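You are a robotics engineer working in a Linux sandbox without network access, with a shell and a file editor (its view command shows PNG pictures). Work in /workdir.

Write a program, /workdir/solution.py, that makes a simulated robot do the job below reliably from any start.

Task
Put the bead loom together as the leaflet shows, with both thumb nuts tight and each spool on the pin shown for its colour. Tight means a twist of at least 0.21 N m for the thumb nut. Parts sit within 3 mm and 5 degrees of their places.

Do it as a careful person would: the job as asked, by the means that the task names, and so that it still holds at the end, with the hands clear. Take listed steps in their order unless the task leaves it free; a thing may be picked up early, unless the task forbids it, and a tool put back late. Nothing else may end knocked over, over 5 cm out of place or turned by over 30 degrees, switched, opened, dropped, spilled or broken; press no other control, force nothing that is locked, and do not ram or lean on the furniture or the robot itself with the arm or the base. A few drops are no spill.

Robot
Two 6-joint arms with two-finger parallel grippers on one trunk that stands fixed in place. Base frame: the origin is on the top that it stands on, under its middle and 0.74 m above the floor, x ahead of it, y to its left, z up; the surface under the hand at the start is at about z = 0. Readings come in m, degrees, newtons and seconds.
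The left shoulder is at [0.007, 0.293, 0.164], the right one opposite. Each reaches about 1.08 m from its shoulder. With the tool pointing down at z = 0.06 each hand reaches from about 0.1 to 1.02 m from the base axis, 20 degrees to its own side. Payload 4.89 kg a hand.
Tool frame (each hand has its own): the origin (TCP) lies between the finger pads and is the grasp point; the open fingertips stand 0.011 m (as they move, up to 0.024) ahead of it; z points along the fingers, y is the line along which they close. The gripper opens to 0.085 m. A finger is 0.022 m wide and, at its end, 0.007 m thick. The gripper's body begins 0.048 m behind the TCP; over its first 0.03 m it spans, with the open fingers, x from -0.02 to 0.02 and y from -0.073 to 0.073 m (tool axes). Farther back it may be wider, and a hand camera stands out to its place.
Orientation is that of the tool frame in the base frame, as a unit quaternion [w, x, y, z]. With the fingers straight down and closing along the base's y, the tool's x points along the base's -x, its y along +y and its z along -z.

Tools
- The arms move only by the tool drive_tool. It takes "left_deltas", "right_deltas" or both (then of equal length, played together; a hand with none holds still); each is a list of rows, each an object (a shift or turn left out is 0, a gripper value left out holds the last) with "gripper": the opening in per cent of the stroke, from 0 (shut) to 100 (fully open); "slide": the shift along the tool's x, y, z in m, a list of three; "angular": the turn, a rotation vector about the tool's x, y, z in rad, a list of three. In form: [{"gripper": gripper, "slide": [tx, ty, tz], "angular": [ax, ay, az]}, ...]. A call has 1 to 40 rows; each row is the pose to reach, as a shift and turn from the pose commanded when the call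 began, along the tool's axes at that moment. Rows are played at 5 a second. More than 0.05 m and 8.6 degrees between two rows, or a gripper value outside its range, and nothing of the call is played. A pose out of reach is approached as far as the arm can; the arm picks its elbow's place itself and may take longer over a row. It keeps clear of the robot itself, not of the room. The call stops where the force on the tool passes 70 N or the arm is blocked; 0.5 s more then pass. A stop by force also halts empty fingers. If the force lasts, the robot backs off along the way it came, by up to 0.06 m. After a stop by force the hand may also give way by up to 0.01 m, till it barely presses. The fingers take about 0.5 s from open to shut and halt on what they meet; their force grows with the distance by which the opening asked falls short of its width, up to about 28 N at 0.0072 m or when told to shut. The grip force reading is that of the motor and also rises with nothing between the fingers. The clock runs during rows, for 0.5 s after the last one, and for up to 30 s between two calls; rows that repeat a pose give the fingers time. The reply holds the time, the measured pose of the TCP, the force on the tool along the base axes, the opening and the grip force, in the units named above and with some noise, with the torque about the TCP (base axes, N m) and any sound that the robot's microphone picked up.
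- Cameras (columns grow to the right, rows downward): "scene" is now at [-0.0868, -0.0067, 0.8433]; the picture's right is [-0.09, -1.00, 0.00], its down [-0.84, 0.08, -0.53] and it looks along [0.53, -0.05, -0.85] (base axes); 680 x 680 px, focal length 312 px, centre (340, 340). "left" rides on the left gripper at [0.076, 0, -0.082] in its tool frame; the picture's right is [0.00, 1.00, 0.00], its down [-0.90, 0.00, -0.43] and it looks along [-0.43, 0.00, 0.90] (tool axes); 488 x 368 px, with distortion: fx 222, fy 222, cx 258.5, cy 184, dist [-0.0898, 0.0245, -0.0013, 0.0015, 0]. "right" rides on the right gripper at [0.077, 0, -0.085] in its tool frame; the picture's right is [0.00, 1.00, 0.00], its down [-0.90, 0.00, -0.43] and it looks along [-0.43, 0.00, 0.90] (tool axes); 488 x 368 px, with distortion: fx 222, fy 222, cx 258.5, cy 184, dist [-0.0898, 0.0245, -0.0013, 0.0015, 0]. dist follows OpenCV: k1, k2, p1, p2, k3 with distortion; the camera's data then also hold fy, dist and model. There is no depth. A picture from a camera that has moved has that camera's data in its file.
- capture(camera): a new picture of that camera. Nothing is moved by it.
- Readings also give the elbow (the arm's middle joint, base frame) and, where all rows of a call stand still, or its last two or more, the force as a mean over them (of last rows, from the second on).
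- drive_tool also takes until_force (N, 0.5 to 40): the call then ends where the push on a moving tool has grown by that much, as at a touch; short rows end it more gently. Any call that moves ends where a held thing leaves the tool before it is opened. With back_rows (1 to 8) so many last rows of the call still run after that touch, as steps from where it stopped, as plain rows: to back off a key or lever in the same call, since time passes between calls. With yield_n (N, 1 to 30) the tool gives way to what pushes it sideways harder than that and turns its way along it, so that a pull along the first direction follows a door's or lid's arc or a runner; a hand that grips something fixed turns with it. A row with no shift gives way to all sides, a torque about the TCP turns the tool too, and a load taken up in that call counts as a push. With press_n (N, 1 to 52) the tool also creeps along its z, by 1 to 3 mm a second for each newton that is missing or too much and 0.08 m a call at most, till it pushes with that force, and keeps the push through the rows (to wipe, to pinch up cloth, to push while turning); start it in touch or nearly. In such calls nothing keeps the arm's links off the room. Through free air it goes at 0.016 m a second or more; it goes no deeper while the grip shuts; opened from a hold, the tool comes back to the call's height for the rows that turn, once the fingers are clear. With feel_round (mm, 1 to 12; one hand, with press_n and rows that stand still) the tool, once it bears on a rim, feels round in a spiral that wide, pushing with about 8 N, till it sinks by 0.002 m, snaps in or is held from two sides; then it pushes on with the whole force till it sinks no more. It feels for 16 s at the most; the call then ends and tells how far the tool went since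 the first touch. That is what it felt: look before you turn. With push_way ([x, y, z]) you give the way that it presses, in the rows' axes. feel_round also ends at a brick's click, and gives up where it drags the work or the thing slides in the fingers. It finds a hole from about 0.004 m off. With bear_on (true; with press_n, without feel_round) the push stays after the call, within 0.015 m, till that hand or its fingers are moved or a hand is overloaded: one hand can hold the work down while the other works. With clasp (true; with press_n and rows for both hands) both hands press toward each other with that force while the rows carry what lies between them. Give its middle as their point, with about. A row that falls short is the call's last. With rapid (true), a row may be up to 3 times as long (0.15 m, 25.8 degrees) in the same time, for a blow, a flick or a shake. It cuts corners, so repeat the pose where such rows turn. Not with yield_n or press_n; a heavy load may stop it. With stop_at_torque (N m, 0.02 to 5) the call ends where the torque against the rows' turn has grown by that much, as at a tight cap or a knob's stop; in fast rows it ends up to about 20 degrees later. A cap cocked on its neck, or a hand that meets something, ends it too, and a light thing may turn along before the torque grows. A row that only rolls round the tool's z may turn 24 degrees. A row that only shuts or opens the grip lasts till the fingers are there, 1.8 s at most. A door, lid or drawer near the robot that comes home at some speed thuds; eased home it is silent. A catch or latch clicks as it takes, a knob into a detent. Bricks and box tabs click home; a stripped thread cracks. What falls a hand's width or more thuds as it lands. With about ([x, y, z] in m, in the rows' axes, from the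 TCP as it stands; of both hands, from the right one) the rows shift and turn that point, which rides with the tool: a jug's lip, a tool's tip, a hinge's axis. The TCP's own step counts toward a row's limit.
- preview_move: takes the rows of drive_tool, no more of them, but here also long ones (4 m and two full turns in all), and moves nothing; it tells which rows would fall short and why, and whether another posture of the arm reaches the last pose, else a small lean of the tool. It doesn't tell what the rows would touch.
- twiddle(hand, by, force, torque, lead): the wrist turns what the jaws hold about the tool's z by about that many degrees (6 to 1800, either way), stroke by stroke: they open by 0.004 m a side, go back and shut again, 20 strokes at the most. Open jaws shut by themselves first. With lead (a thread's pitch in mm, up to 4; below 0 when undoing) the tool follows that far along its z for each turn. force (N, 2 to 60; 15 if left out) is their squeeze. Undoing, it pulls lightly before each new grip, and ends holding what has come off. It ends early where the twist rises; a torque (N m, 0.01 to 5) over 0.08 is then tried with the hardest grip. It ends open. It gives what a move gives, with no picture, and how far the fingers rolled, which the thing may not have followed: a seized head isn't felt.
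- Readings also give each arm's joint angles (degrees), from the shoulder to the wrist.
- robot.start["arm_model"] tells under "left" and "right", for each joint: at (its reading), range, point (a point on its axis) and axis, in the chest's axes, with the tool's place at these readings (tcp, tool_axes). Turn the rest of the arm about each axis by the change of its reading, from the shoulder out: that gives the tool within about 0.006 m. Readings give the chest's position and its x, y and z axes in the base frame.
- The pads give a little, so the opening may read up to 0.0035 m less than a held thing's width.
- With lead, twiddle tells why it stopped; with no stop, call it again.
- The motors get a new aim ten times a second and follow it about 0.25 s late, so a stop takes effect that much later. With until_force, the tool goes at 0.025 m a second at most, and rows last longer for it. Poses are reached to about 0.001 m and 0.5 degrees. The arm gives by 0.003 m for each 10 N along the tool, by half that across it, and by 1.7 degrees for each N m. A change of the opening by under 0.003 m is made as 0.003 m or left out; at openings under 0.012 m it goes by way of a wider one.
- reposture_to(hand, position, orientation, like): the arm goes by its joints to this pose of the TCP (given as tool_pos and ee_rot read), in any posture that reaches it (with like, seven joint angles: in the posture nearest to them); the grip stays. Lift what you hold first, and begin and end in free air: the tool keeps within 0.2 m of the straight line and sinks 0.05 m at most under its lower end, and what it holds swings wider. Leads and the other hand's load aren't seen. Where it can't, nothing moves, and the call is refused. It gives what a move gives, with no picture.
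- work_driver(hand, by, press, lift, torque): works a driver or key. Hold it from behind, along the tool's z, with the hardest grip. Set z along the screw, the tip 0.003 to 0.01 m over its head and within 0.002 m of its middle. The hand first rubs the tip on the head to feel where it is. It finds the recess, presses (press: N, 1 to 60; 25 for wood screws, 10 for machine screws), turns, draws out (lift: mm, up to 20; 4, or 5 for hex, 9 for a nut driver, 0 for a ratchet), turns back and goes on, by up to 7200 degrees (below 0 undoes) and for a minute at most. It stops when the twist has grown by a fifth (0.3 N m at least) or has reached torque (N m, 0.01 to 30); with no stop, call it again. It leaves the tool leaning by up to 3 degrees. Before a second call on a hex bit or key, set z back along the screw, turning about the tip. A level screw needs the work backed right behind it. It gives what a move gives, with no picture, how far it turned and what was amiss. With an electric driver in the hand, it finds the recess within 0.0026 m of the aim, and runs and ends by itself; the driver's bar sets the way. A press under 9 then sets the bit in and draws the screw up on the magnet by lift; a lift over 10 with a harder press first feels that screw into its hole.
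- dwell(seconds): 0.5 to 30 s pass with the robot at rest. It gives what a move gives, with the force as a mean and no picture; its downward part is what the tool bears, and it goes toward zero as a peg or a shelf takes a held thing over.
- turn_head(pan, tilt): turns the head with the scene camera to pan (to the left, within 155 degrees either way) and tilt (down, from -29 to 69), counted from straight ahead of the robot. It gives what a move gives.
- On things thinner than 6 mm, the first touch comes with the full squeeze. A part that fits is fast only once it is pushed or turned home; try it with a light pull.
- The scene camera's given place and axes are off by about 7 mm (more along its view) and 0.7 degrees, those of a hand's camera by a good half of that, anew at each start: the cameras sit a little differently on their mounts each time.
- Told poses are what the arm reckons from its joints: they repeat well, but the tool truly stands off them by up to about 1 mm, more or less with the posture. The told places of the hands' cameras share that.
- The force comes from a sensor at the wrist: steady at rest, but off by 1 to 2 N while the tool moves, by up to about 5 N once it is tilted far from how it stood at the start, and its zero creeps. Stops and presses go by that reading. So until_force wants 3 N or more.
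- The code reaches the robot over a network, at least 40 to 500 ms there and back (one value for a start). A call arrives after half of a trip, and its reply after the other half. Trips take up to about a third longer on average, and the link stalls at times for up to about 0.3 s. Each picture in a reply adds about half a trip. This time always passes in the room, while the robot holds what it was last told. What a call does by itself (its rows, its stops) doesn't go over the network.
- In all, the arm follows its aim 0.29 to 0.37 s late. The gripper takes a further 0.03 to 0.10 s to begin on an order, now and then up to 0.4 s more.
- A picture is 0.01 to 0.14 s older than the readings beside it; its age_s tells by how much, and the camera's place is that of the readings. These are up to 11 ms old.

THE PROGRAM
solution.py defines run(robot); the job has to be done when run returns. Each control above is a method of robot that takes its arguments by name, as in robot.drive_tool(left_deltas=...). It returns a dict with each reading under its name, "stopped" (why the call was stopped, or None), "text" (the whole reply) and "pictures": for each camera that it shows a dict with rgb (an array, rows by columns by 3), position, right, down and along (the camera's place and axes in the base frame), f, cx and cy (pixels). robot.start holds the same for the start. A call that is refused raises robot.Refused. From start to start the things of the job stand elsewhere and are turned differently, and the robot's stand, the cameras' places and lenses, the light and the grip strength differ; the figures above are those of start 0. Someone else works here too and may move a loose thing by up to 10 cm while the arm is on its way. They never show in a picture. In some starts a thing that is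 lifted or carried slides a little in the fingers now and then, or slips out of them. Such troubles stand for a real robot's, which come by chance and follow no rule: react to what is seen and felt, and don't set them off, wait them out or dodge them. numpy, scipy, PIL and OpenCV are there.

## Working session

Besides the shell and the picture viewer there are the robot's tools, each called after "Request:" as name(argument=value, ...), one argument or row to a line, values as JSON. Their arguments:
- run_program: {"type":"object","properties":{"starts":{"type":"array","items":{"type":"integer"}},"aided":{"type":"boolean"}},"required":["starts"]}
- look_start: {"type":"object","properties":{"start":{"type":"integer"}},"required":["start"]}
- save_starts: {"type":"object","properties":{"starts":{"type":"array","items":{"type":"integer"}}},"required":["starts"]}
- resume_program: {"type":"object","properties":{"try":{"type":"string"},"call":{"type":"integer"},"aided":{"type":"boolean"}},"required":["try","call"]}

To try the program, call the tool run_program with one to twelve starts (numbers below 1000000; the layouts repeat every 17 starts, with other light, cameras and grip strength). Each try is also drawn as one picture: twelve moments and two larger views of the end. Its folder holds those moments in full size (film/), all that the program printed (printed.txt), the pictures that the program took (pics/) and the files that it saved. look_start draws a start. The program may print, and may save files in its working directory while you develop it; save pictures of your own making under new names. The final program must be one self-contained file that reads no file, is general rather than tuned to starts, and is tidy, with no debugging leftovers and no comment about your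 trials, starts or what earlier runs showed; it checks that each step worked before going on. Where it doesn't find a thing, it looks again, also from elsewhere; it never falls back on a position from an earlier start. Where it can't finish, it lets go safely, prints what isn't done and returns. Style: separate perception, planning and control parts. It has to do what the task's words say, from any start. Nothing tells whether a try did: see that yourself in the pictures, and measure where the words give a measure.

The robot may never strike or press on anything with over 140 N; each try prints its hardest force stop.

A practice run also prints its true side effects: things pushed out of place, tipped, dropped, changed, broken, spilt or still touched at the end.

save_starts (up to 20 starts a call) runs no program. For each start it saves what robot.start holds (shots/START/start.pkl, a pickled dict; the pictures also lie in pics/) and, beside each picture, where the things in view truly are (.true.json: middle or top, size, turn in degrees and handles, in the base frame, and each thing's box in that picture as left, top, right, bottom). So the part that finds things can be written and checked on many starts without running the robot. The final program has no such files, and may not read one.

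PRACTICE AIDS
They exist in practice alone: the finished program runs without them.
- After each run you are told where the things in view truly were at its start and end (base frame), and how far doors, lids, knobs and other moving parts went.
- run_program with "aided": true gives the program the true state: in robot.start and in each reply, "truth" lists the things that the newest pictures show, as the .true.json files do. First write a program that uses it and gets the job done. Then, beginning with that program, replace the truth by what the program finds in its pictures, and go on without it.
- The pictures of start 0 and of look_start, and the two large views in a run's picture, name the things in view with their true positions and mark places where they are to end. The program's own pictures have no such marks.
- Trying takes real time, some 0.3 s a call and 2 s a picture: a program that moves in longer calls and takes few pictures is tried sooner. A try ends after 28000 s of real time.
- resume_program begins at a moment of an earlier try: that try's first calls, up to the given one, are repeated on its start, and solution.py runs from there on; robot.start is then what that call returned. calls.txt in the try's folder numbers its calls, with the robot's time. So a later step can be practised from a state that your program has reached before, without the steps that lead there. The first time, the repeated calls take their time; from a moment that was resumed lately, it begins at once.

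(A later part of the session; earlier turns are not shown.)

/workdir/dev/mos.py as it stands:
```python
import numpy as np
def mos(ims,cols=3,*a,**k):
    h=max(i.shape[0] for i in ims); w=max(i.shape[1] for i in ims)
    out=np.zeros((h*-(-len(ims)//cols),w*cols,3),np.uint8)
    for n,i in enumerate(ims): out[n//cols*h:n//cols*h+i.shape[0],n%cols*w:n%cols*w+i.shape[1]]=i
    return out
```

View /tmp/a.png

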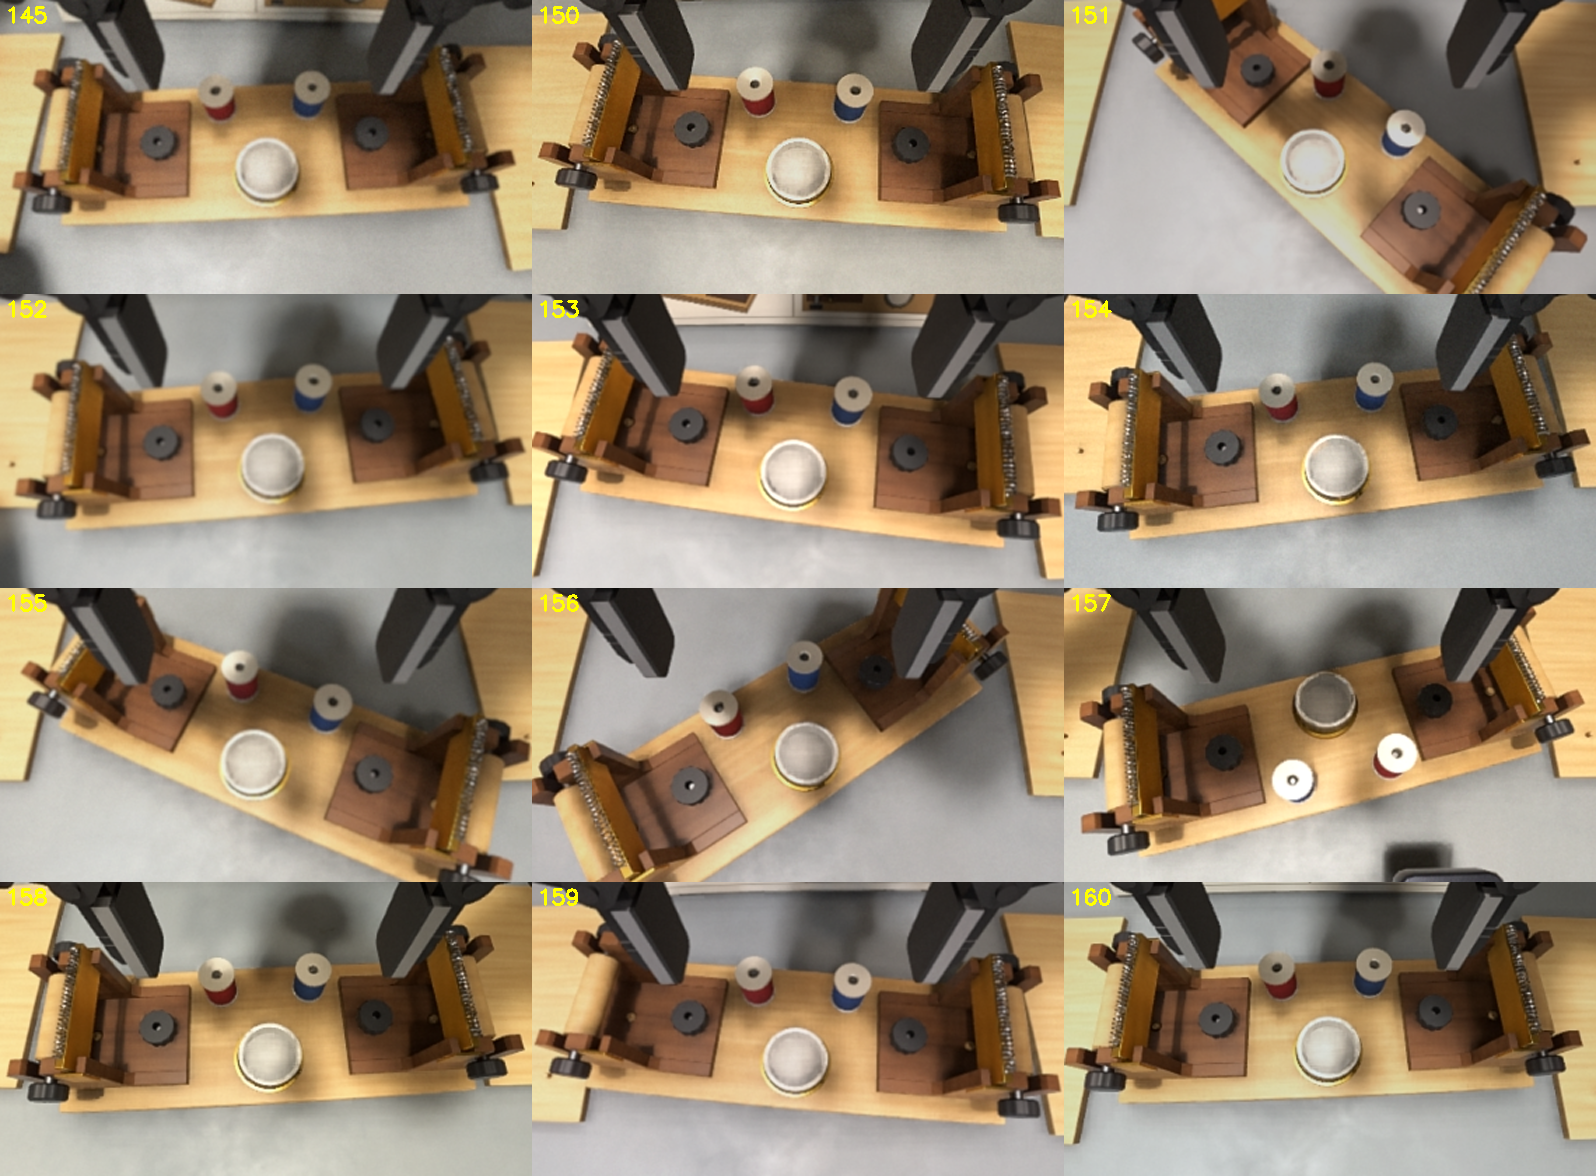

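```bash
cd /workdir; cat runs/033_start159/printed.txt | tail -40; ls runs/033_start159/pics | wc -l; tail -150 runs/033_start159/calls.txt | cut -c1-170 | head -150
```

```text
Trying again: the frame is not where it was.
The left thumb nut is tight at 0.43 N m.
The right thumb nut is tight at 0.35 N m.
Trying again: the left arm was stopped: stopped in row 11 (left hand): the held thing left the tool; the commanded pose is now the measured one.
Trying again: the grip missed the comb.
Trying again: the grip missed the comb.
Trying again: the grip missed the comb.
Trying again: the grip missed the comb.
Trying again: the grip missed the comb.
Trying again: the fingers met something on the way to the comb.
Trying again: the fingers met something on the way to the comb.
Trying again: the grip missed the comb.
Not done: left comb
264
514 1066.1 s drive_tool
515 1066.5 s capture
516 1067.0 s preview_move
517 1070.0 s drive_tool
518 1070.3 s capture
519 1072.0 s drive_tool
520 1075.1 s drive_tool
521 1076.8 s drive_tool
522 1077.2 s preview_move
523 1078.7 s drive_tool
524 1081.1 s drive_tool
525 1081.4 s capture
526 1081.9 s preview_move
527 1085.5 s drive_tool
528 1085.8 s capture
529 1086.4 s preview_move
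530 1090.0 s drive_tool
531 1090.3 s capture
532 1097.2 s preview_move
533 1099.4 s drive_tool
534 1099.8 s capture
535 1100.2 s preview_move
536 1103.6 s drive_tool
537 1103.9 s capture
538 1105.7 s drive_tool
539 1108.7 s drive_tool
540 1110.1 s drive_tool
541 1112.0 s drive_tool
542 1113.8 s drive_tool
543 1114.1 s preview_move
544 1115.7 s drive_tool
545 1117.6 s drive_tool
546 1117.9 s capture
547 1118.4 s preview_move
548 1122.0 s drive_tool
549 1122.4 s capture
550 1122.8 s preview_move
551 1126.4 s drive_tool
552 1126.7 s capture
553 1132.9 s preview_move
554 1136.5 s drive_tool
555 1136.8 s preview_move
556 1140.2 s drive_tool
557 1140.6 s capture
558 1141.1 s preview_move
559 1144.6 s drive_tool
560 1144.9 s capture
561 1146.6 s drive_tool
562 1149.5 s drive_tool
563 1150.9 s drive_tool
564 1152.7 s drive_tool
565 1153.1 s preview_move
566 1162.1 s drive_tool
567 1163.7 s drive_tool
568 1164.1 s capture
569 1165.8 s drive_tool
570 1172.0 s drive_tool
571 1173.3 s drive_tool
572 1175.1 s drive_tool
573 1175.4 s capture
574 1175.9 s preview_move
575 1178.5 s drive_tool
576 1178.8 s capture
577 1183.5 s preview_move
578 1188.3 s drive_tool
579 1188.6 s capture
580 1189.1 s preview_move
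581 1191.3 s drive_tool
582 1191.5 s capture
583 1193.3 s drive_tool
584 1196.3 s drive_tool
585 1197.9 s drive_tool
586 1199.7 s drive_tool
587 1200.1 s preview_move
588 1209.1 s drive_tool
589 1211.7 s drive_tool
590 1212.0 s capture
591 1213.7 s drive_tool
592 1222.3 s drive_tool
593 1223.7 s drive_tool
594 1225.5 s drive_tool
595 1225.8 s capture
596 1226.4 s preview_move
597 1228.0 s drive_tool
598 1230.5 s drive_tool
599 1230.9 s capture
600 1255.3 s preview_move
601 1258.3 s drive_tool
602 1258.6 s preview_move
603 1261.0 s drive_tool
604 1261.4 s capture
605 1261.9 s preview_move
606 1266.9 s drive_tool
607 1267.3 s capture
608 1269.0 s drive_tool
609 1272.0 s drive_tool
610 1273.4 s drive_tool
611 1275.2 s drive_tool
612 1275.6 s preview_move
613 1284.6 s drive_tool
614 1288.0 s drive_tool
615 1288.4 s capture
616 1290.1 s drive_tool
617 1293.6 s drive_tool
618 1297.4 s drive_tool
619 1303.4 s drive_tool
620 1303.8 s capture
621 1305.5 s drive_tool
622 1307.2 s drive_tool
623 1307.5 s capture
624 1308.1 s preview_move
625 1309.7 s drive_tool
626 1312.8 s drive_tool
627 1313.2 s capture
628 1323.6 s preview_move
629 1327.2 s drive_tool
630 1327.5 s preview_move
631 1330.1 s drive_tool
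632 1330.4 s capture
633 1331.0 s preview_move
634 1334.1 s drive_tool
635 1334.4 s capture
636 1336.3 s drive_tool
637 1339.3 s drive_tool
638 1340.6 s drive_tool
639 1342.4 s drive_tool
640 1343.0 s preview_move
641 1352.0 s drive_tool
642 1355.4 s drive_tool
643 1355.8 s capture
644 1357.6 s drive_tool
645 1362.1 s drive_tool
646 1363.5 s drive_tool
647 1365.3 s drive_tool
648 1365.6 s capture
649 1366.2 s preview_move
650 1367.8 s drive_tool
651 1370.3 s drive_tool
652 1370.6 s capture
653 1371.8 s preview_move
654 1373.8 s drive_tool
655 1374.2 s capture
656 1374.6 s preview_move
657 1378.2 s drive_tool
658 1378.6 s capture
659 1379.0 s preview_move
660 1382.9 s drive_tool
661 1383.2 s capture
662 1386.1 s preview_move
663 1389.3 s drive_tool
```

```bash
cd /workdir; cat dev/pics.py; ls runs/033_start159/pics | grep png | sed -n '60,132p' | tr '\n' ' '; sed -n 485,515p runs/033_start159/calls.txt | tr '\n' ';'
```

```text
# mos.py run_dir names... : mosaic of pictures, turned upright
import sys,glob,os,cv2,numpy as np
d=sys.argv[1]; ims=[]; C=int(os.environ.get('C',3)); S=float(os.environ.get('S',1))
for n in sys.argv[2:]:
    dd,n=(n.split(':') if ':' in n else (d,n))
    f=glob.glob(f'/workdir/runs/{dd}/pics/{int(n):03d}_*.png')[0]
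    im=cv2.imread(f)[::-1,::-1]; im=cv2.resize(np.clip(im*(125/im.mean()),0,255).astype(np.uint8),None,fx=S,fy=S,interpolation=cv2.INTER_CUBIC)
    cv2.putText(im,dd[-3:]+':'+n,(5,22),0,.6,(0,255,255),2); ims.append(im)
while len(ims)%C: ims.append(0*ims[0])
cv2.imwrite('/tmp/a.png',np.vstack([np.hstack(ims[i:i+C]) for i in range(0,len(ims),C)]))
398_left.png 401_left.png 404_left.png 414_left.png 417_left.png 420_left.png 423_left.png 426_left.png 436_left.png 439_left.png 442_left.png 445_left.png 448_left.png 456_left.png 460_left.png 463_left.png 466_left.png 469_left.png 478_left.png 481_left.png 484_left.png 488_left.png 491_left.png 500_left.png 503_left.png 506_left.png 516_left.png 519_left.png 522_left.png 525_left.png 528_left.png 537_left.png 541_left.png 544_left.png 547_left.png 550_left.png 557_left.png 560_left.png 563_left.png 566_left.png 570_left.png 577_left.png 580_left.png 583_left.png 586_left.png 589_left.png 598_left.png 601_left.png 605_left.png 610_right.png 613_right.png 621_right.png 626_right.png 629_right.png 633_right.png 636_right.png 644_right.png 649_right.png 653_right.png 659_left.png 662_left.png 670_left.png 675_left.png 678_left.png 682_left.png 688_right.png 691_right.png 699_right.png 704_right.png 708_right.png 711_right.png 714_right.png 717_right.png 485 1009.3 s drive_tool;486 1011.7 s drive_tool;487 1012.0 s capture;488 1012.5 s preview_move;489 1016.1 s drive_tool;490 1016.4 s capture;491 1016.9 s preview_move;492 1020.5 s drive_tool;493 1020.8 s capture;494 1028.8 s preview_move;495 1031.3 s drive_tool;496 1031.6 s capture;497 1032.1 s preview_move;498 1035.5 s drive_tool;499 1035.8 s capture;500 1037.6 s drive_tool;501 1040.8 s drive_tool;502 1042.4 s drive_tool;503 1042.7 s preview_move;504 1044.3 s drive_tool;505 1046.3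 s drive_tool;506 1046.6 s capture;507 1047.1 s preview_move;508 1050.7 s drive_tool;509 1051.0 s capture;510 1051.5 s preview_move;511 1055.2 s drive_tool;512 1055.5 s capture;513 1062.8 s preview_move;514 1066.1 s drive_tool;515 1066.5 s capture;
```

```bash
cd /workdir; cat src/b_shapes.py
```

```text
# ======================================================================================================
# Shapes of the parts, in millimetres, each in its own frame
# ======================================================================================================

# Brightness, yellowness and redness of each material in even light, and how much they scatter.
LOOKS = {"table": ((2.55, 0.05, 0.05), (0.06, 0.035, 0.04)), "pine": ((2.59, 0.39, 0.33), (0.08, 0.09, 0.13)),
         "walnut": ((2.22, 0.40, 0.68), (0.16, 0.09, 0.09)), "brass": ((2.27, 1.05, 0.68), (0.13, 0.28, 0.13)),
         "black": ((2.15, 0.08, 0.14), (0.14, 0.07, 0.08)), "steel": ((2.42, 0.18, 0.22), (0.15, 0.13, 0.12)),
         "cream": ((2.76, 0.11, 0.09), (0.07, 0.07, 0.09)), "china": ((2.61, 0.13, 0.16), (0.13, 0.05, 0.06)),
         "red": ((2.12, 0.12, 1.55), (0.13, 0.12, 0.27)), "blue": ((2.14, -0.27, -0.22), (0.16, 0.16, 0.2)),
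         "bore": ((2.20, 0.23, 0.24), (0.2, 0.08, 0.09)), "paper": ((2.72, 0.12, 0.12), (0.2, 0.1, 0.1)),
         "spring": ((2.40, 0.30, 0.30), (0.13, 0.14, 0.1)),
         "rim": ((2.70, 0.13, 0.14), (0.1, 0.06, 0.07)), "glaze": ((2.50, 0.28, 0.26), (0.15, 0.15, 0.14)),
         "pit": ((1.80, 0.06, 0.10), (0.15, 0.1, 0.1)), "robot": ((1.90, 0.07, 0.10), (0.3, 0.1, 0.1))}
GLOSSY_LOOKS = {**LOOKS, "walnut": ((2.47, 0.22, 0.46), (0.1, 0.06, 0.08)), "rim": ((2.35, 0.13, 0.14), (0.1, 0.06, 0.07))}
MATERIALS = list(LOOKS)
TINTS, GLOSSY_TINTS = (np.array([look[0] for look in looks.values()], np.float32) for looks in (LOOKS, GLOSSY_LOOKS))
AXES = {"z": np.eye(3), "y": np.array([X, Z, Y]), "x": np.array([Y, Z, X])}


class Shape:
    """A union of convex solids, with points on its edges and on its round sides."""

    def __init__(self, spacing=2.5):
        self.spacing = spacing
        self.planes, self.materials, self.corners = [], [], []
        self.edge_points, self.edge_tangents = np.zeros((0, 3)), np.zeros((0, 3))
        self.round_sides = np.zeros((0, 7))

    def _solid(self, outline, low, high, axis, material):
        outline = np.asarray(outline, float)
        along = np.roll(outline, -1, 0) - outline
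        normals = unit(along[:, ::-1] * (1, -1))
        normals *= np.sign(np.sum(normals * (outline - outline.mean(0)), 1))[:, None]
        planes = np.r_[np.c_[normals, 0 * normals[:, 0], np.sum(normals * outline, 1)], [[0, 0, -1, -low], [0, 0, 1, high]]]
        self.planes.append(np.c_[planes[:, :3] @ AXES[axis], planes[:, 3] * MM])
        self.materials.append(MATERIALS.index(material))
        corners = np.array([[u, v, w] for w in (low, high) for u, v in outline]) @ AXES[axis]
        self.corners.append(corners * MM)
        return corners

    def _edge(self, points, tangents):
        self.edge_points = np.r_[self.edge_points, points * MM]
        self.edge_tangents = np.r_[self.edge_tangents, np.broadcast_to(unit(tangents), points.shape)]

    def _stations(self, length):
        count = max(1, round(length / self.spacing))
        return (np.arange(count)[:, None] + 0.5) / count

    def prism(self, outline, low, high, material, axis="z", edges=True):
        corners = self._solid(outline, low, high, axis, material)
        n = len(outline)
        for i in range(n if edges else 0):
            for a, b in ((i, (i + 1) % n), (n + i, n + (i + 1) % n), (i, n + i)):
                along = corners[b] - corners[a]
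                self._edge(corners[a] + self._stations(np.linalg.norm(along)) * along, along)
        return self

    def box(self, xs, ys, zs, material, edges=True):
        outline = [(xs[0], ys[0]), (xs[1], ys[0]), (xs[1], ys[1]), (xs[0], ys[1])]
        return self.prism(outline, min(zs), max(zs), material, edges=edges)

    def _rims(self, centre, radius, low, high, axis):
        angles = 2 * np.pi * self._stations(max(2 * np.pi * radius, 12 * self.spacing))[:, 0]
        for level in (low, high):
            points = np.c_[centre[0] + radius * np.cos(angles), centre[1] + radius * np.sin(angles), level + 0 * angles]
            self._edge(points @ AXES[axis], np.c_[-np.sin(angles), np.cos(angles), 0 * angles] @ AXES[axis])
        for station in self._stations(high - low)[:, 0]:
            middle = np.array([*centre, low + station * (high - low)]) @ AXES[axis]
            self.round_sides = np.r_[self.round_sides, [np.r_[middle * MM, AXES[axis][2], radius * MM]]]

    def cylinder(self, centre, radius, low, high, material, axis="z", edges=True):
        count = 8 if radius < 6 else 20
        angles = 2 * np.pi * np.arange(count) / count
        self._solid(np.c_[np.cos(angles), np.sin(angles)] * radius + centre, low, high, axis, material)
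        if edges:
            self._rims(centre, radius, low, high, axis)
        return self

    def tube(self, centre, inner, outer, low, high, material, edges=True):
        angles = 2 * np.pi * np.arange(21) / 20
        ways = np.c_[np.cos(angles), np.sin(angles)]
        for a, b in zip(ways, ways[1:]):
            self._solid(np.array([inner * a, outer * a, outer * b, inner * b]) + centre, low, high, "z", material)
        for radius in (outer, inner) if edges else ():
            self._rims(centre, radius, low, high, "z")
        return self

    def skin(self):
        return np.concatenate([self.edge_points, *self.corners])

    def bounds(self):
        return np.array([self.skin.min(0), self.skin.max(0)])

    def faces(self):
        """The planes of all solids, each with those of its bounding box, and where each solid's planes begin."""
        groups = [np.r_[planes, np.c_[np.eye(3), corners.max(0)], -np.c_[np.eye(3), corners.min(0)]]
                  for planes, corners in zip(self.planes, self.corners)]
        return np.concatenate(groups), np.cumsum([0] + [len(group) for group in groups[:-1]])

    def gap(self, points, limit, radii=0.0):
        """How far, at least, points or balls stay from the shape; limit if they are farther."""
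        radii = np.broadcast_to(radii, len(points))
        near = np.max(np.maximum(self.bounds[0] - points, points - self.bounds[1]), 1) - radii < limit
        if not near.any():
            return limit
        planes, firsts = self.faces
        outside = np.maximum.reduceat(planes[:, :3] @ points[near].T - planes[:, 3:], firsts)
        return min(limit, float(np.min(outside - radii[near])))


BED_TOP, BOARD_TOP, PLATE_TOP, CHEEK_TOP = 18, 9, 10, 70.4
STUD_X, STUD_TOP, THREAD, DOWEL_X, DOWEL_TOP, FRAME_X = 85, 37, 6, 140, 28, 115
PIN_X, PIN_Y, PIN_TOP, RING_Y, RING_TOP, DISH_FLOOR = 38, 36, 48, -24.5, 24, 3
ROLLER_SLOT_X, ROLLER_SLOT_FLOOR, COMB_SLOT_X, COMB_SLOT_FLOOR = 32, 46, 7, 54


def bed_shape():
    shape = Shape(4).box((-171.8, 171.8), (-59.8, 59.8), (0.7, BED_TOP), "pine")
    for end in (-1, 1):
        shape.cylinder((end * STUD_X, 0), 3, BED_TOP, STUD_TOP - 1.5, "steel", edges=False)
        shape.cylinder((end * DOWEL_X, 0), 3.75, BED_TOP, DOWEL_TOP, "pine", edges=False)
        shape.cylinder((end * PIN_X, PIN_Y), 2.5, BED_TOP, PIN_TOP - 1, "steel", edges=False)
    return shape.tube((0, RING_Y), 25, 28, BED_TOP, RING_TOP, "brass", edges=False)


def board_shape(side):
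    """A parts board, with the two rails for a comb along its outer edge."""
    shape = Shape(5).box((-120, 120), (-110, 110), (0, BOARD_TOP), "pine")
    for middle in (84.4 * side, 95.6 * side):
        shape.box((middle - 2.4, middle + 2.4), (-65, -15), (BOARD_TOP, BOARD_TOP + 6.5), "pine")
    return shape


def frame_shape():
    """The cheeks are at the +x end."""
    shape = Shape().box((-50, 50), (-42, 42), (0.8, PLATE_TOP), "walnut")
    for side in (-1, 1):
        low, high = sorted((32 * side, 42 * side))
        for outline in ([(-9, 10), (-2, 10), (-2, 17)], [(-2, 10), (50, 10), (50, 46.5), (-2, 46.5)],
                        [(-2, 46.5), (27.3, 46.5), (27.3, 54.5), (-2, 54.5)],
                        [(-2, 54.5), (3.7, 54.5), (3.7, 68.4), (2.5, CHEEK_TOP), (-2, CHEEK_TOP)],
                        [(10.3, 54.5), (27.3, 54.5), (27.3, 68.4), (26, CHEEK_TOP), (12, CHEEK_TOP), (10.3, 68.4)],
                        [(36.8, 46.5), (50, 46.5), (50, 66.3), (46, CHEEK_TOP), (38, CHEEK_TOP), (36.8, 68.4)]):
            shape.prism(outline, low, high, "walnut", "y")
        shape.box((-2, 16.5), (42 * side, 44 * side), (47, CHEEK_TOP), "brass")
    return shape


def nut_shape():
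    shape = Shape(2).cylinder((0, 0), 13.6, 6, 16, "black").cylinder((0, 0), 9.8, 0.05, 6, "black")
    return shape.cylinder((0, 0), 3.1, 16, 16.05, "pit").cylinder((0, 0), 3.1, 0, 0.05, "pit")


def roller_shape():
    """The axle runs along y through the origin."""
    shape = Shape(2).cylinder((0, 0), 11, -30.5, 30.5, "pine", "y")
    for low, high in ((-47, -30.5), (30.5, 47)):
        shape.cylinder((0, 0), 4, low, high, "steel", "y")
    for low, high in ((-57, -47), (47, 57)):
        shape.cylinder((0, 0), 11.5, low, high, "black", "y")
    return shape


def comb_shape():
    shape = Shape(2).box((-2.5, 2.5), (-41.5, 41.5), (0, 26), "brass")
    return shape.cylinder((0, 28.5), 2.9, -36, 36, "spring", "y")


def spool_shape(colour):
    """The bore runs along z through the origin."""
    shape = Shape(2).cylinder((0, 0), 12.9, -16, 16, colour)
    for end in (-1, 1):
        shape.cylinder((0, 0), 13.8, *sorted((16 * end, 18 * end)), "cream")
        shape.cylinder((0, 0), 3.8, *sorted((18 * end, 18.05 * end)), "bore")
    return shape


def dish_shape():
    shape = Shape().tube((0, 0), 21.2, 23.9, 19.6, 20, "rim").cylinder((0, 0), 23.9, 0, 0.4, "rim")
    shape.tube((0, 0), 21.3, 22.5, 0.4, 19.6, "china", edges=False).tube((0, 0), 22.5, 23.8, 0.4, 19.6, "glaze", edges=False)
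    return shape.cylinder((0, 0), 21.5, 0.4, DISH_FLOOR, "china", edges=False)


def leaflet_shape():
    """The origin is the middle of the front foot; the printed face looks towards -x and leans back by 30 degrees."""
    return Shape(8).prism([(0, 6.5), (4, 0), (193, 0), (149.5, 265)], -210, 210, "paper", "y")


def tip_reach(opening):
    """How far the fingertips stand ahead of the tool's origin."""
    sine = (opening / 2 - 0.0057) / 0.0575
    return 0.011 + 0.0575 * (np.sqrt(1 - sine ** 2) - 0.765)


@functools.lru_cache(maxsize=None)
def hand_shape(opening):
    """The gripper and its camera in the tool frame, for an opening in whole millimetres."""
    half, tip = opening / 2, tip_reach(opening * MM) / MM
    swing = (42.6 - half) / 42.6
    shape = Shape(4)
    for side in (-1, 1):
        for width, outline in (
                (11, [(half, tip), (half + 7, tip), (half + 7, tip - 38), (half, tip - 38)]),
                (8, [(half + 7, tip - 4), (half + 12, tip - 7), (half + 27, tip - 45), (half + 7, tip - 45)]),
                (19.5, [(half + 1, tip - 41), (half + 13, tip - 40), (half + 16, tip - 48), (20, -85), (6, -80)]),
                (13.5, [(half + 10, tip - 44), (half + 29, tip - 45), (half + 33, tip - 50),
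                        (73 - 7 * swing, -88 + 14 * swing), (28, -92)])):
            shape.prism([(side * y, z) for y, z in outline], -width, width, "robot", "x")
    shape.spacing = 8
    shape.cylinder((0, 0), 40, -200, -66, "robot").box((-55, -35), (-15, 15), (-130, -90), "robot")
    return shape.box((35, 102), (-16, 16), (-125, -92), "robot")


def shoulder_shape():
    """An arm's base; its shoulder stands out along +y."""
    return Shape(50).cylinder((0, 0), 78, 0, 230, "robot").cylinder((0, 164), 68, 0, 210, "robot", "y")


SHAPES = {"bed": bed_shape(), "frame": frame_shape(), "nut": nut_shape(),
          "roller": roller_shape(), "comb": comb_shape(), "red": spool_shape("red"), "blue": spool_shape("blue"),
          "dish": dish_shape(), "leaflet": leaflet_shape(), "shoulder": shoulder_shape(),
          "ring": Shape().tube((0, RING_Y), 25, 28, BED_TOP, RING_TOP, "brass"),
          "collar": Shape(12).cylinder((0, 0), 104, 32, 80, "robot")}


class Body:
    """A shape at a pose."""

    def __init__(self, kind, pose, shape=None):
        self.kind, self.pose, self.shape = kind, pose, shape or SHAPES[kind]

    @property
    def name(self):
        return f"{self.kind} spool" if self.kind in ("red", "blue") else self.kind

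    @property
    def middle(self):
        return carry(self.pose, self.shape.bounds.mean(0))

    @property
    def radius(self):
        return np.linalg.norm(self.shape.bounds[1] - self.shape.bounds[0]) / 2

    @property
    def bottom(self):
        return carry(self.pose, self.shape.skin)[:, 2].min()

    def moved(self, pose):
        return Body(self.kind, pose, self.shape)

    def gap(self, other, limit):
        """How far, at least, two bodies stay apart; limit if they are farther."""
        if np.linalg.norm(self.middle - other.middle) > self.radius + other.radius + limit:
            return limit
        relative = inverse(self.pose) @ other.pose
        limit = self.shape.gap(carry(relative, other.shape.skin), limit)
        return other.shape.gap(carry(inverse(relative), self.shape.skin), limit)


def joined(bodies):
    """Several bodies as one, in the frame of the first."""
    shape = Shape()
    for body in bodies:
        pose, own = inverse(bodies[0].pose) @ body.pose, body.shape
        turned, sides = pose[:3, :3].T, own.round_sides
        shape.planes += [np.c_[p[:, :3] @ turned, p[:, 3] + p[:, :3] @ turned @ pose[:3, 3]] for p in own.planes]
        shape.materials += own.materials
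        shape.corners += [carry(pose, corners) for corners in own.corners]
        shape.edge_points = np.r_[shape.edge_points, carry(pose, own.edge_points)]
        shape.edge_tangents = np.r_[shape.edge_tangents, own.edge_tangents @ turned]
        shape.round_sides = np.r_[shape.round_sides, np.c_[carry(pose, sides[:, :3]), sides[:, 3:6] @ turned, sides[:, 6]]]
    return Body(bodies[0].kind, bodies[0].pose, shape)


def hand_at(pose, opening):
    return Body("hand", pose, hand_shape(round(opening / MM)))


def spins(axis, step):
    return [turn(axis, angle) for angle in range(0, 360, step)]


def rest(up, yaw_span, doubt):
    """A way to lie: the turn that brings a direction of the part upward, the yaws that differ, and how unusual it is."""
    return Rest(turn(unit(np.cross(up, Z) + 1e-9 * X), angle_between(np.array(up, float), Z)), yaw_span, doubt)


Rest = namedtuple("Rest", "turn yaw_span doubt")
SPOOL_RESTS = [rest(Z, 0, 0), rest(X, 180, 0.05)]
RESTS = {"frame": [rest(Z, 360, 0)] + [rest(up, 360, 0.1) for up in (-X, Y, -Y, -Z, (1, 0, -0.8))],
         "nut": [rest(Z, 0, 0), rest(-Z, 0, 0.05)] + [rest((1, 0, up), 360, 0.1) for up in (1.5, 0.63, 0, -0.5)],
         "roller": [rest(Z, 360, 0)] + [rest((0, slope, 1), 360, 0.1) for slope in (0.35, 0.8, 1.5)],
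         "comb": [rest(Z, 180, 0), rest(X, 360, 0.1)],
         "red": SPOOL_RESTS, "blue": SPOOL_RESTS, "dish": [rest(Z, 0, 0), rest(-Z, 0, 0.1), rest(X, 360, 0.1)]}
SPOOL_SYMMETRIES = [spin @ flip for spin in spins(Z, 15) for flip in spins(X, 180)]
SYMMETRIES = {"frame": spins(Z, 360), "comb": spins(Z, 180), "nut": spins(Z, 15), "dish": spins(Z, 15),
              "roller": [spin @ flip for spin in spins(Y, 15) for flip in spins(Z, 180)],
              "red": SPOOL_SYMMETRIES, "blue": SPOOL_SYMMETRIES}


def misalignment(body, pose):
    """By what angle a part misses a pose, leaving aside the turns under which it looks the same."""
    axes = {"frame": [X, Z], "comb": [X, Z], "roller": [Y]}.get(body.kind, [Z])
    changes = inverse(body.pose) @ pose @ np.array(SYMMETRIES[body.kind])
    cosine = np.min([axis @ changes[:, :3, :3] @ axis for axis in axes], 0).max()
    return float(np.degrees(np.arccos(min(cosine, 1))))


# ======================================================================================================
# The loom as the leaflet shows it
# ======================================================================================================

class Seat:
    """The place of one part, on the part in another seat or on the table.

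    Depth is how far the part goes in when it is set down, and thread how far it is screwed down after that.
    A part that comes to rest no more than the slack short of its depth has found the way in.
    """

    def __init__(self, name, kind, host, place, depth=0, thread=0):
        self.name, self.kind, self.host, self.place = name, kind, host, place
        self.depth, self.thread = depth * MM, thread * MM
        self.slack = np.clip(self.depth / 2, 0.002, 0.008) if host else 0.03
        self.part, self.tight, self.tries = None, False, 0

    @property
    def done(self):
        return self.part is not None and (self.tight or not self.thread)

    @property
    def pose(self):
        """Where the part is when it has been set down, or once it is tight."""
        pose = self.host.part.pose @ self.place if self.host else self.place
        return raised(pose, 0 if self.tight else self.thread)

    def offset(self, part):
        return part.middle - part.moved(self.pose).middle

    def holds(self, part):
        off = self.offset(part)
        return np.hypot(*off[:2]) < 0.006 and abs(off[2]) < 0.003 + self.thread and misalignment(part, self.pose) < 4.5


def leaflet_steps(bed, spool_order):
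    """The seats, grouped by the leaflet's steps."""
    def at(x, y, z, yaw=0):
        return flat_pose(x * MM, y * MM, z * MM, yaw)

    base = Seat("bed", "bed", None, bed.pose)
    base.part = bed
    frames = [Seat(f"{name} end frame", "frame", base, at(end * FRAME_X, 0, BED_TOP, 90 - 90 * end), STUD_TOP - BED_TOP)
              for end, name in ((-1, "left"), (1, "right"))]
    ends = list(zip(SIDES, frames))
    nuts = [Seat(f"{name} thumb nut", "nut", frame, at(STUD_X - FRAME_X, 0, PLATE_TOP), 3, THREAD) for name, frame in ends]
    rollers = [Seat(f"{name} roller", "roller", frame, at(ROLLER_SLOT_X, 0, ROLLER_SLOT_FLOOR + 4), CHEEK_TOP - ROLLER_SLOT_FLOOR)
               for name, frame in ends]
    combs = [Seat(f"{name} comb", "comb", frame, at(COMB_SLOT_X, 0, COMB_SLOT_FLOOR), CHEEK_TOP - COMB_SLOT_FLOOR)
             for name, frame in ends]
    spools = [Seat(f"{colour} spool", colour, base, at(end * PIN_X, PIN_Y, BED_TOP + 18), PIN_TOP - BED_TOP)
              for colour, end in zip(spool_order, (-1, 1))]
    return [frames, nuts, rollers, combs, spools, [Seat("bead dish", "dish", base, at(0, RING_Y, BED_TOP), RING_TOP - BED_TOP)]]
```

```bash
cd /workdir; C=3 S=1.1 python3 dev/pics.py 033_start159 460 466 469 478 481 484 500 503 506; cat src/g_job.py
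```

```text
# ======================================================================================================
# Control: looking, taking, setting down and screwing
# ======================================================================================================

# Where an arm looks at first: the target, counted outward on its own side, the distance and the hand's yaw.
STATIONS = (((0.28, 0.05), 0.35, 0), ((0.29, 0.33), 0.30, 75), ((0.31, 0.31), 0.26, 10), ((0.26, 0.10), 0.30, -85),
            ((0.26, 0.31), 0.29, -145))
UNSEEN = [Body("leaflet", shift(0.36, y, 0)) for y in (-0.1, 0.1)] + [
    Body("clutter", np.eye(4), Shape(50).box((0, 600), (-600, 600), (0, 80), "table"))]
OVER_LEAFLET, ROUNDS, TRIES = 0.31, 80, 12
SQUEEZE, NUT_HEIGHT, NUT_WIDTH, STROKE_ANGLE, LEAST_TWIST = 0.011, 0.016, 0.0276, 33, 0.21


class Worker:
    """The two arms at work in the scene, one at a time while the other is parked."""

    def __init__(self, robot):
        self.link = Link(robot)
        self.arms = [Arm(self.link, side) for side in SIDES]
        self.active, self.scene = self.arms[1], None

    def other(self, arm):
        return self.arms[arm is self.arms[0]]

    def nearest_arms(self, place):
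        return sorted(self.arms, key=lambda arm: -arm.outward * place[1])

    def space(self, arm, parked=True):
        other = self.other(arm)
        pose = other.park if parked else other.pose
        things, low, high = UNSEEN, (-0.15, -0.58, -1), (0.56, 0.58, 0.66)
        if self.scene:
            things, (left, right) = self.scene.visible, (board.pose[1, 3] for board in self.scene.boards)
            low, high = (-0.15, min(right - 0.3, -0.58), -1), (0.58, max(left + 0.28, 0.58), 0.66)
        things = things + [arm.collar, other.collar, hand_at(pose, STROKE)] + ([other.held] if other.load else [])
        return Space(arm.chain, things, other.chain.links(pose) or [], np.array([low, high]))

    def travel(self, arm, goal, opening=None, beyond=()):
        """Brings the hand to the goal, provided that the robot can get there and on through the poses beyond."""
        other = self.other(arm)
        if goal is not arm.park and not other.load and mismatch(other.pose, other.park) > 0.01:
            self.travel(other, other.park)
        space = self.space(arm, parked=False)
        legs = space.route(arm.aim, goal, (arm.opening, arm.opening if opening is None else opening), arm.load)
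        if legs is None or not arm.reaches([*legs[0], *legs[1], *legs[2], *beyond]):
            raise Mishap(f"the {arm.side} arm finds no way")
        arm.follow(legs, opening)

    def look(self, arm):
        return arm.look([a.shoulder for a in self.arms] + [self.other(arm).hand])

    def look_from(self, arm, poses):
        views = []
        for pose in poses:
            with contextlib.suppress(Mishap):
                self.travel(arm, pose, STROKE)
                views.append(self.look(arm))
        return views

    def survey(self, sidestep=0.0):
        """Pictures of the leaflet and of the whole work area."""
        views = []
        for arm in self.arms:
            poses = [looking_at(np.array([x + sidestep / 2, (y + sidestep) * arm.outward, 0]), span, yaw * arm.outward, -8)
                     for (x, y), span, yaw in STATIONS]
            if arm.side == "left":
                poses.insert(0, looking_at(np.array([0.5, sidestep, 0.08]), 0.33, 0, 20))
            views += self.look_from(arm, poses)
        return views

    def look_round(self, arm, place):
        """Pictures of a place from three sides."""
        target, space = np.array([place[0], place[1], 0.02]), self.space(arm)
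        poses = [pose for pose in (space.viewpoint(target, 0.26, yaw) for yaw in (-110, 0, 110)) if pose is not None]
        spins_wanted = [arm.chain.posture(pose)[5] for pose in poses]
        order = np.argsort(spins_wanted)
        return self.look_from(arm, [poses[i] for i in (order if arm.chain.posture(arm.aim)[5] < 0 else order[::-1])])

    def look_across(self, arm, part, tool):
        """A close picture of a part from the side that the tool's own camera misses, if there is room for one."""
        space, yaw, spin = self.space(arm), heading(tool[:3, 1]), arm.chain.posture(tool)[5]
        poses = [pose for pose in (space.viewpoint(part.middle, 0.22, yaw + half, (10, -5)) for half in (0, 180)) if pose is not None]
        return self.look_from(arm, sorted(poses, key=lambda pose: abs(arm.chain.posture(pose)[5] - spin / 2))[:1])

    def take(self, arm, part, transfer):
        """Goes to a part, makes sure of its place, grips and lifts it."""
        grasp, hold = transfer.grasp, transfer.take
        self.active, part.pose = arm, hold.body.pose
        arm.shunned.append(hold.tool)
        views = self.look_across(arm, part, hold.tool)
        share, count = glance(part, views, self.scene.visible, 4)
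        if share < 0.3 and count > 60:
            raise Mishap(f"the {part.name} is not where it was", part.middle)
        self.travel(arm, withdrawn(hold.tool, STANDOFF), hold.opening, beyond=[hold.tool, raised(hold.tool, LIFT)])
        if not self.scene.confirm(part, views + [self.look(arm)]):
            raise Mishap(f"the {part.name} is not where it was", part.middle)
        hold = self.space(arm).without(part).hold(part, grasp, LIFT)
        if hold is None:
            raise Mishap(f"there is no room to grip the {part.name} that way")
        arm.slide(arm.allowing_for_sag(withdrawn(hold.tool, STANDOFF - 0.008)), hold.opening)
        if arm.feel_to(hold.tool, 5, 4 * MM) > 3 * MM:
            arm.slide(withdrawn(hold.tool, STANDOFF))
            raise Mishap(f"the fingers met something on the way to the {part.name}", part.middle)
        arm.grip(grasp.width - SQUEEZE)
        self.scene.parts.remove(part)
        in_hand = inverse(nudged(grasp.tool, difference(hold.tool, arm.pose) * (1, 0, 1, 0, 1, 0)))
        arm.load, arm.grip_width = part.moved(in_hand), grasp.width
        if not arm.holding:
            self.let_go(arm, hold.opening)
            raise Mishap(f"the grip missed the {part.name}", part.middle)
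        aside = self.space(arm).way_out([arm.hand, arm.held])
        if aside.any():
            arm.slide(raised(arm.aim, SKIM))
            arm.feel_to(shift(*aside) @ arm.pose, 5, 3 * MM)
        arm.slide(raised(arm.aim, LIFT), step=0.01)

    def hand_over(self, giver, given, transfer):
        """Brings the load to a hold in mid air, where the other hand takes it."""
        taker, grasp = self.other(giver), transfer.grasp
        self.travel(giver, given.tool)
        tool = giver.pose @ inverse(given.tool) @ transfer.take.tool
        self.travel(taker, withdrawn(tool, PARTING), transfer.take.opening, beyond=[tool])
        taker.slide(taker.allowing_for_sag(withdrawn(tool, 0.03)), step=0.015)
        if giver.holding and taker.feel_to(tool, 4, 3 * MM) < 3 * MM:
            taker.grip(grasp.width - SQUEEZE)
            taker.load, taker.grip_width = giver.load.moved(inverse(grasp.tool)), grasp.width
        self.active, free, opening = (taker, giver, given.opening) if taker.holding else (giver, taker, transfer.take.opening)
        free.load = None
        free.grip(opening)
        free.slide(withdrawn(free.aim, PARTING), step=0.015)
        self.travel(free, free.park)
        if self.active is giver:
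            raise Mishap("the other hand did not get hold of the part", giver.held.middle)

    def let_go(self, arm, opening):
        """Opens the fingers and draws them back; the part is taken to stay where it is."""
        part, arm.load = arm.held, None
        self.scene.parts.append(part)
        arm.grip(opening)
        arm.slide(withdrawn(arm.aim, STANDOFF), step=0.015)
        return part

    def sight(self, arm, seat):
        """Finds, in one picture, where the seat is and how the part lies in the fingers; a comb shows only its edge there."""
        view, held = self.look(arm), arm.held
        if not arm.holding:
            raise Mishap(f"the {held.name} slipped out", held.middle)
        if held.kind != "comb" and not locate_held(held, view, arm.pose, self.scene.visible):
            raise Mishap(f"the {held.name} lies oddly in the fingers", held.middle)
        arm.load.pose = inverse(arm.pose) @ held.pose
        if seat.host and not self.scene.track([view], seat, [held]):
            raise Mishap("the bed is not where it was", self.scene.bed.middle)

    def lower(self, arm, goal, depth):
        """Comes down on a pose, feeling for the way in over the last depth. Returns by how much it stays too high."""
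        arm.slide(arm.allowing_for_sag(raised(goal, depth + 0.012)), step=0.006)
        arm.feel_to(raised(goal, -0.007), 4, 1.2 * MM)
        if arm.pose[2, 3] - goal[2, 3] > 0.0015 and depth:
            arm.press_down(6, 14)
        return arm.pose[2, 3] - goal[2, 3]

    def put(self, arm, hold, seat):
        """Sets the load down in its seat, turned as planned, and lets go."""
        variant = inverse(seat.pose) @ hold.body.pose

        def goal():
            return seat.pose @ variant @ inverse(arm.load.pose)

        self.travel(arm, raised(goal(), seat.depth + HOVER))
        for _ in range(3):
            self.sight(arm, seat)
            if self.space(arm).room(hand_at(goal(), arm.opening), TIGHT) <= 0:
                raise Mishap(f"the {seat.name} has slid too far in the fingers")
            if self.lower(arm, goal(), seat.depth) > (0 if seat.thread else seat.slack) and seat.host:
                arm.press_down(5, 2, feel_round=4)
                self.sight(arm, seat)
            if not arm.holding:
                raise Mishap(f"the {seat.name} slipped out", arm.held.middle)
            if seat.offset(arm.held)[2] < seat.slack:
                return self.let_go(arm, hold.opening)
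            arm.slide(raised(arm.aim, goal()[2, 3] + seat.depth + HOVER - arm.pose[2, 3]), step=0.006)
        raise Mishap(f"the {seat.name} does not go in", seat.pose[:3, 3])

    def lay_aside(self, arm):
        """Sets the load down in a free place."""
        held, space = arm.held, self.space(arm)
        grasp = Grasp(inverse(arm.load.pose), arm.grip_width, 0)
        for seat in itertools.chain(*stopovers(held, self.scene.visible)):
            hold = space.best_hold(held.moved(seat.pose), grasp, HOVER, 25)
            if hold and space.route(arm.aim, raised(hold.tool, HOVER), (arm.opening, arm.opening), arm.load):
                return self.put(arm, hold, seat)
        raise Mishap(f"there is no place to lay the {held.name} down")

    def drag(self, arm, part, tool, way):
        """Draws a part over the ground, through the given shifts, with the shut fingertips on its top."""
        self.active = arm
        self.travel(arm, withdrawn(tool, STANDOFF), 0)
        arm.slide(withdrawn(tool, 0.015))
        if arm.feel_to(withdrawn(tool, -0.005), 3, 1.2 * MM) > 1.5 * MM:
            arm.play([arm.aim] * 3 + thinned(arm.aim, [shift(*step) @ arm.aim for step in way[1:]], 4 * MM, 5), press_n=6, push_way=arm.downward)
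            part.pose = shift(*way[-1]) @ part.pose
        arm.slide(withdrawn(raised(arm.aim, 0.003), STANDOFF), step=0.015)

    def spin_down(self, arm, seated):
        """Runs a nut down towards that pose with the shut fingertips on its top, a whole turn of the wrist at a time."""
        space = self.space(arm).without(*(part for part in self.scene.parts if part.kind == "nut"))
        point = seated[:3, 3] + (NUT_HEIGHT + tip_reach(0)) * Z
        swing = arm.chain.posture(hand_pose(point))[0]
        sweep = [hand_pose(point, swing + spin) for spin in np.linspace(165, -165, 16)]
        free = [space.room(hand, TIGHT) >= TIGHT and space.elbow_room(hand.pose, [hand], SELF_GAP) >= SELF_GAP
                for hand in (hand_at(pose, 0) for pose in sweep)]
        runs = [[pose for pose, _ in run] for ok, run in itertools.groupby(zip(sweep, free), lambda entry: entry[1]) if ok]
        sweep = max(runs, key=len, default=[])
        if len(sweep) < 4:
            return
        self.travel(arm, raised(sweep[0], 0.06), 0)
        arm.slide(raised(sweep[0], THREAD * MM + 0.004))
        heights = []
        for _ in range(180 // len(sweep)):
            arm.feel_to(raised(sweep[0], -0.002), 3, 1.0 * MM)
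            level = arm.aim[2, 3] - point[2]
            arm.play([raised(pose, level) for pose in sweep[:1] + sweep], press_n=5)
            heights.append(arm.pose[2, 3] - point[2])
            arm.slide(raised(arm.aim, 0.004))
            if len(heights) > 2 and heights[-3] - heights[-1] < 0.035 * MM * len(sweep):
                break
            arm.move([raised(pose, heights[-1] + 0.003) for pose in sweep[::-1]])
        arm.slide(raised(arm.aim, 0.055))

    def wring(self, arm, middle):
        """One stroke on a nut, while bearing down so that the bed stays put. Returns the greatest steady twist."""
        arm.slide(middle @ turn(Z, -STROKE_ANGLE / 2))
        idle, level = arm.reading("torque")[2], arm.pose[2, 3]
        arm.grip(0)
        twists, turned = [0.0], 0
        while abs(arm.opening - NUT_WIDTH) < 0.003 and turned < STROKE_ANGLE and twists[-1] < 2 * LEAST_TWIST:
            step = min(3 if twists[-1] > 0.07 else 6, STROKE_ANGLE - turned)
            stopped = arm.play([arm.aim @ turn(Z, step * share) for share in (1 / 3, 2 / 3, 1)], press_n=9)
            if stopped or arm.pose[2, 3] < level - 0.0045:
                break
            twists.append(arm.reading("torque")[2] - idle)
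            turned += step
        arm.grip(NUT_WIDTH + 0.009)
        arm.aim = arm.pose
        return max(twists) if turned else None

    def tighten(self, arm, seated):
        """Turns a nut in short strokes, with the fingers in line with the bed, till it has stood the twist in two grips.

        The margin asked for shrinks if the fingers keep slipping on the nut. Returns the twist that it stood.
        """
        point = seated[:3, 3] + (0.006 + tip_reach(NUT_WIDTH)) * Z
        middle = min((hand_pose(point, heading(self.scene.bed.pose[:3, 1]) + half) for half in (0, 180)),
                     key=lambda pose: abs(arm.chain.posture(pose)[5]))
        self.travel(arm, withdrawn(middle, 0.06), NUT_WIDTH + 0.009)
        arm.slide(withdrawn(middle, 0.02))
        if arm.feel_to(middle, 5, 3 * MM) > 3 * MM:
            arm.slide(withdrawn(middle, 0.06))
            raise Mishap("the fingers met something on the way to a nut", point)
        twists, tight = [0.0], False
        for _ in range(90):
            twists.append(self.wring(arm, middle))
            if twists[-1] is None:
                break
            stiff = sum(twist > 0.15 for twist in twists)
            tight = sorted(twists)[-2] > LEAST_TWIST + max(0.12 - 0.01 * stiff, 0.03)
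            if tight or stiff > 14:
                break
        arm.slide(middle)
        arm.slide(withdrawn(middle, 0.06))
        if not tight:
            raise Mishap("a nut does not come tight", point)
        return sorted(twists)[-2]


# ======================================================================================================
# The job
# ======================================================================================================

class Job(Worker):
    """Works through the leaflet's steps, and looks afresh after whatever goes wrong."""

    def __init__(self, robot):
        super().__init__(robot)
        self.reviewed, self.lost = np.zeros(3), set()

    def draw_back(self, arm):
        """Raises the hand above the leaflet's top edge, behind which it may hang, and only then brings it nearer."""
        if arm.aim[2, 3] < OVER_LEAFLET - MM:
            arm.slide(raised(arm.aim, OVER_LEAFLET - arm.aim[2, 3]))
        place = arm.aim[:3, 3]
        ready = shift(*(np.clip(place, (0.36, -0.45, 0), (0.39, 0.45, 1)) - place)) @ arm.aim
        postures = np.linspace(arm.chain.posture(arm.aim), arm.chain.posture(ready), 12)
        arm.follow([[arm.chain.pose(posture) for posture in postures]], STROKE)

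    def get_bearings(self):
        for arm in self.arms:
            with contextlib.suppress(Mishap):
                self.draw_back(arm)
        views = []
        for sidestep in (0.0, 0.04, -0.04):
            views += self.survey(sidestep)
            scene = Scene(views, [arm.mount for arm in self.arms]) if len(views) > 3 else None
            if scene and scene.sure:
                scene.search(views)
                scene.fill_seats(views)
                self.scene = scene
                return
        raise Mishap("the bed or the leaflet cannot be made out")

    def review(self, place):
        """Looks at a place from all round, with the arm in use unless the place is far over on the other side."""
        arm = self.active if self.active.outward * place[1] > -0.12 else self.other(self.active)
        self.scene.revise(self.look_round(arm, place), place)
        self.reviewed = place

    def look_for(self, seat):
        """Looks all over, from several places if need be, for a part that suits the seat; gives it up as lost otherwise."""
        for sidestep in (0.0, 0.05, -0.05):
            self.scene.revise(self.survey(sidestep))
            if seat.part or self.scene.loose(seat.kind):
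                return
        self.lost.add(seat.kind)

    def part_for(self, seat):
        """Of the loose parts of the seat's kind, the one on its side."""
        side = np.sign(seat.pose[1, 3] - self.scene.bed.pose[1, 3])
        return max(self.scene.loose(seat.kind), key=lambda part: side * part.middle[1])

    def move_part(self, part, seats):
        """Brings a part into one of the seats with one hand. Returns the part and the seat, or None if no grasp suits both."""
        options = []
        for arm in self.nearest_arms(part.middle):
            if not options or options[0][0] > 3:
                transfer = plan_transfer(self.space(arm), part, seats, arm.shunned)
                options += [(transfer.cost + 2 * len(options), arm, transfer)] if transfer else []
        if not options:
            return None
        _, arm, transfer = min(options, key=lambda option: option[0])
        self.take(arm, part, transfer)
        return self.put(arm, transfer.put, transfer.seat), transfer.seat

    def turn_over(self, part, seats):
        """Brings a part into one of the seats by way of both hands. Returns the same."""
        for arm in self.nearest_arms(part.middle):
            transfers = plan_handover([self.space(arm), self.space(self.other(arm))], part, seats, arm.shunned)
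            if transfers:
                first, second = transfers
                self.take(arm, part, first)
                self.hand_over(arm, first.put, second)
                return self.put(self.active, second.put, second.seat), second.seat
        return None

    def draw_out(self, part):
        """Drags a part out of a cramped place and looks where it has got to. Returns whether there was a way."""
        for arm in self.nearest_arms(part.middle):
            drag = plan_drag(self.space(arm), part)
            if drag:
                self.drag(arm, part, *drag)
                self.review(part.middle)
                return True
        return False

    def fetch(self, part, seat):
        """Brings a part into its seat; or, where no grasp suits both places, to a place from which one will."""
        moved = self.move_part(part, [seat])
        if moved:
            return self.check(self.active, *moved)
        if np.linalg.norm((part.middle - self.reviewed)[:2]) > 0.04:
            return self.review(part.middle)
        for seats in stopovers(part, self.scene.visible):
            if self.move_part(part, seats) or self.turn_over(part, seats):
                return None
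        if not self.draw_out(part):
            raise Mishap(f"the {part.name} cannot be gripped where it lies", part.middle)
        return None

    def check(self, arm, part, seat):
        """Makes sure from two sides that a part which was just let go sits in its seat."""
        views = [self.look(arm)] + self.look_across(arm, part, arm.pose)
        self.scene.track(views, seat)
        if not self.scene.sits(part, seat, views):
            raise Mishap(f"the {part.name} did not stay as it was set down", part.middle)
        seat.part = part
        self.scene.reseat()
        for each in self.arms:
            each.shunned.clear()

    def screw_on(self, seat):
        arm, nut = self.active, seat.part.moved(raised(seat.pose, -seat.thread))
        self.spin_down(arm, nut.pose)
        others = [body for body in self.scene.visible if body is not seat.part]
        fit([self.look(arm)], [loosened(nut, spread((2, 2, 1), 0.1))], others, reaches=(6, 4, 2, 1.5))
        twist = self.tighten(arm, shift(*nut.pose[:2, 3], seat.pose[2, 3] - seat.thread))
        print(f"The {seat.name} is tight at {twist:.2f} N m.")
        seat.tight = True
        self.scene.refit_loom([self.look(arm)])

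    def fill(self, seat):
        seat.tries += 1
        if seat.part is None and not self.scene.loose(seat.kind):
            self.look_for(seat)
        elif seat.part is None:
            self.fetch(self.part_for(seat), seat)
        if seat.part and seat.thread:
            self.screw_on(seat)

    def empty_hand(self, arm):
        """Gets rid of the load after a mishap: on the table if it is still held."""
        for _ in range(2):
            if arm.holding:
                with contextlib.suppress(Mishap):
                    self.lay_aside(arm)
        if arm.holding:
            arm.feel_to(raised(arm.pose, -arm.held.bottom - 0.005), 4, 3 * MM)
            self.let_go(arm, arm.opening + 0.01)
        arm.load = None

    def recover(self, mishap):
        print(f"Trying again: {mishap}.")
        with contextlib.suppress(Mishap):
            self.empty_hand(self.active)
        if mishap.place is not None:
            self.review(mishap.place)

    def next_seat(self):
        """Of the first step that is still open, the seat that is handiest for the arm in use; None if none is left."""
        def handiness(seat):
            parts = self.scene.loose(seat.kind) if KIT.count(seat.kind) == 1 else []
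            return self.active.outward * (parts[0].middle[1] if parts else seat.pose[1, 3])

        for step in self.scene.steps:
            seats = [seat for seat in step if not seat.done and seat.tries < TRIES and seat.host.part
                     and (seat.part or seat.kind not in self.lost or self.scene.loose(seat.kind))]
            if seats:
                return max(seats, key=handiness)
        return None

    def assemble(self):
        inspected = False
        for _ in range(ROUNDS):
            seat = self.next_seat()
            if seat is None and inspected:
                return
            inspected = seat is None
            try:
                if seat:
                    self.fill(seat)
                else:
                    self.review(self.scene.bed.middle)
            except Mishap as mishap:
                self.recover(mishap)

    def stand_clear(self):
        for arm in self.arms:
            with contextlib.suppress(Mishap):
                self.empty_hand(arm)
                if mismatch(arm.pose, arm.park) > 0.01:
                    self.travel(arm, arm.park, STROKE)


def run(robot):
    job = Job(robot)
    try:
        job.get_bearings()
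        job.assemble()
    except Exception as trouble:  # Whatever it is, the hands have to let go and get clear.
        print(f"Giving up: {trouble}.")
    job.stand_clear()
    undone = [seat.name for seat in job.scene.seats if not seat.done] if job.scene else ["the whole loom"]
    print("Not done: " + ", ".join(undone) if undone else "The loom is put together.")
```

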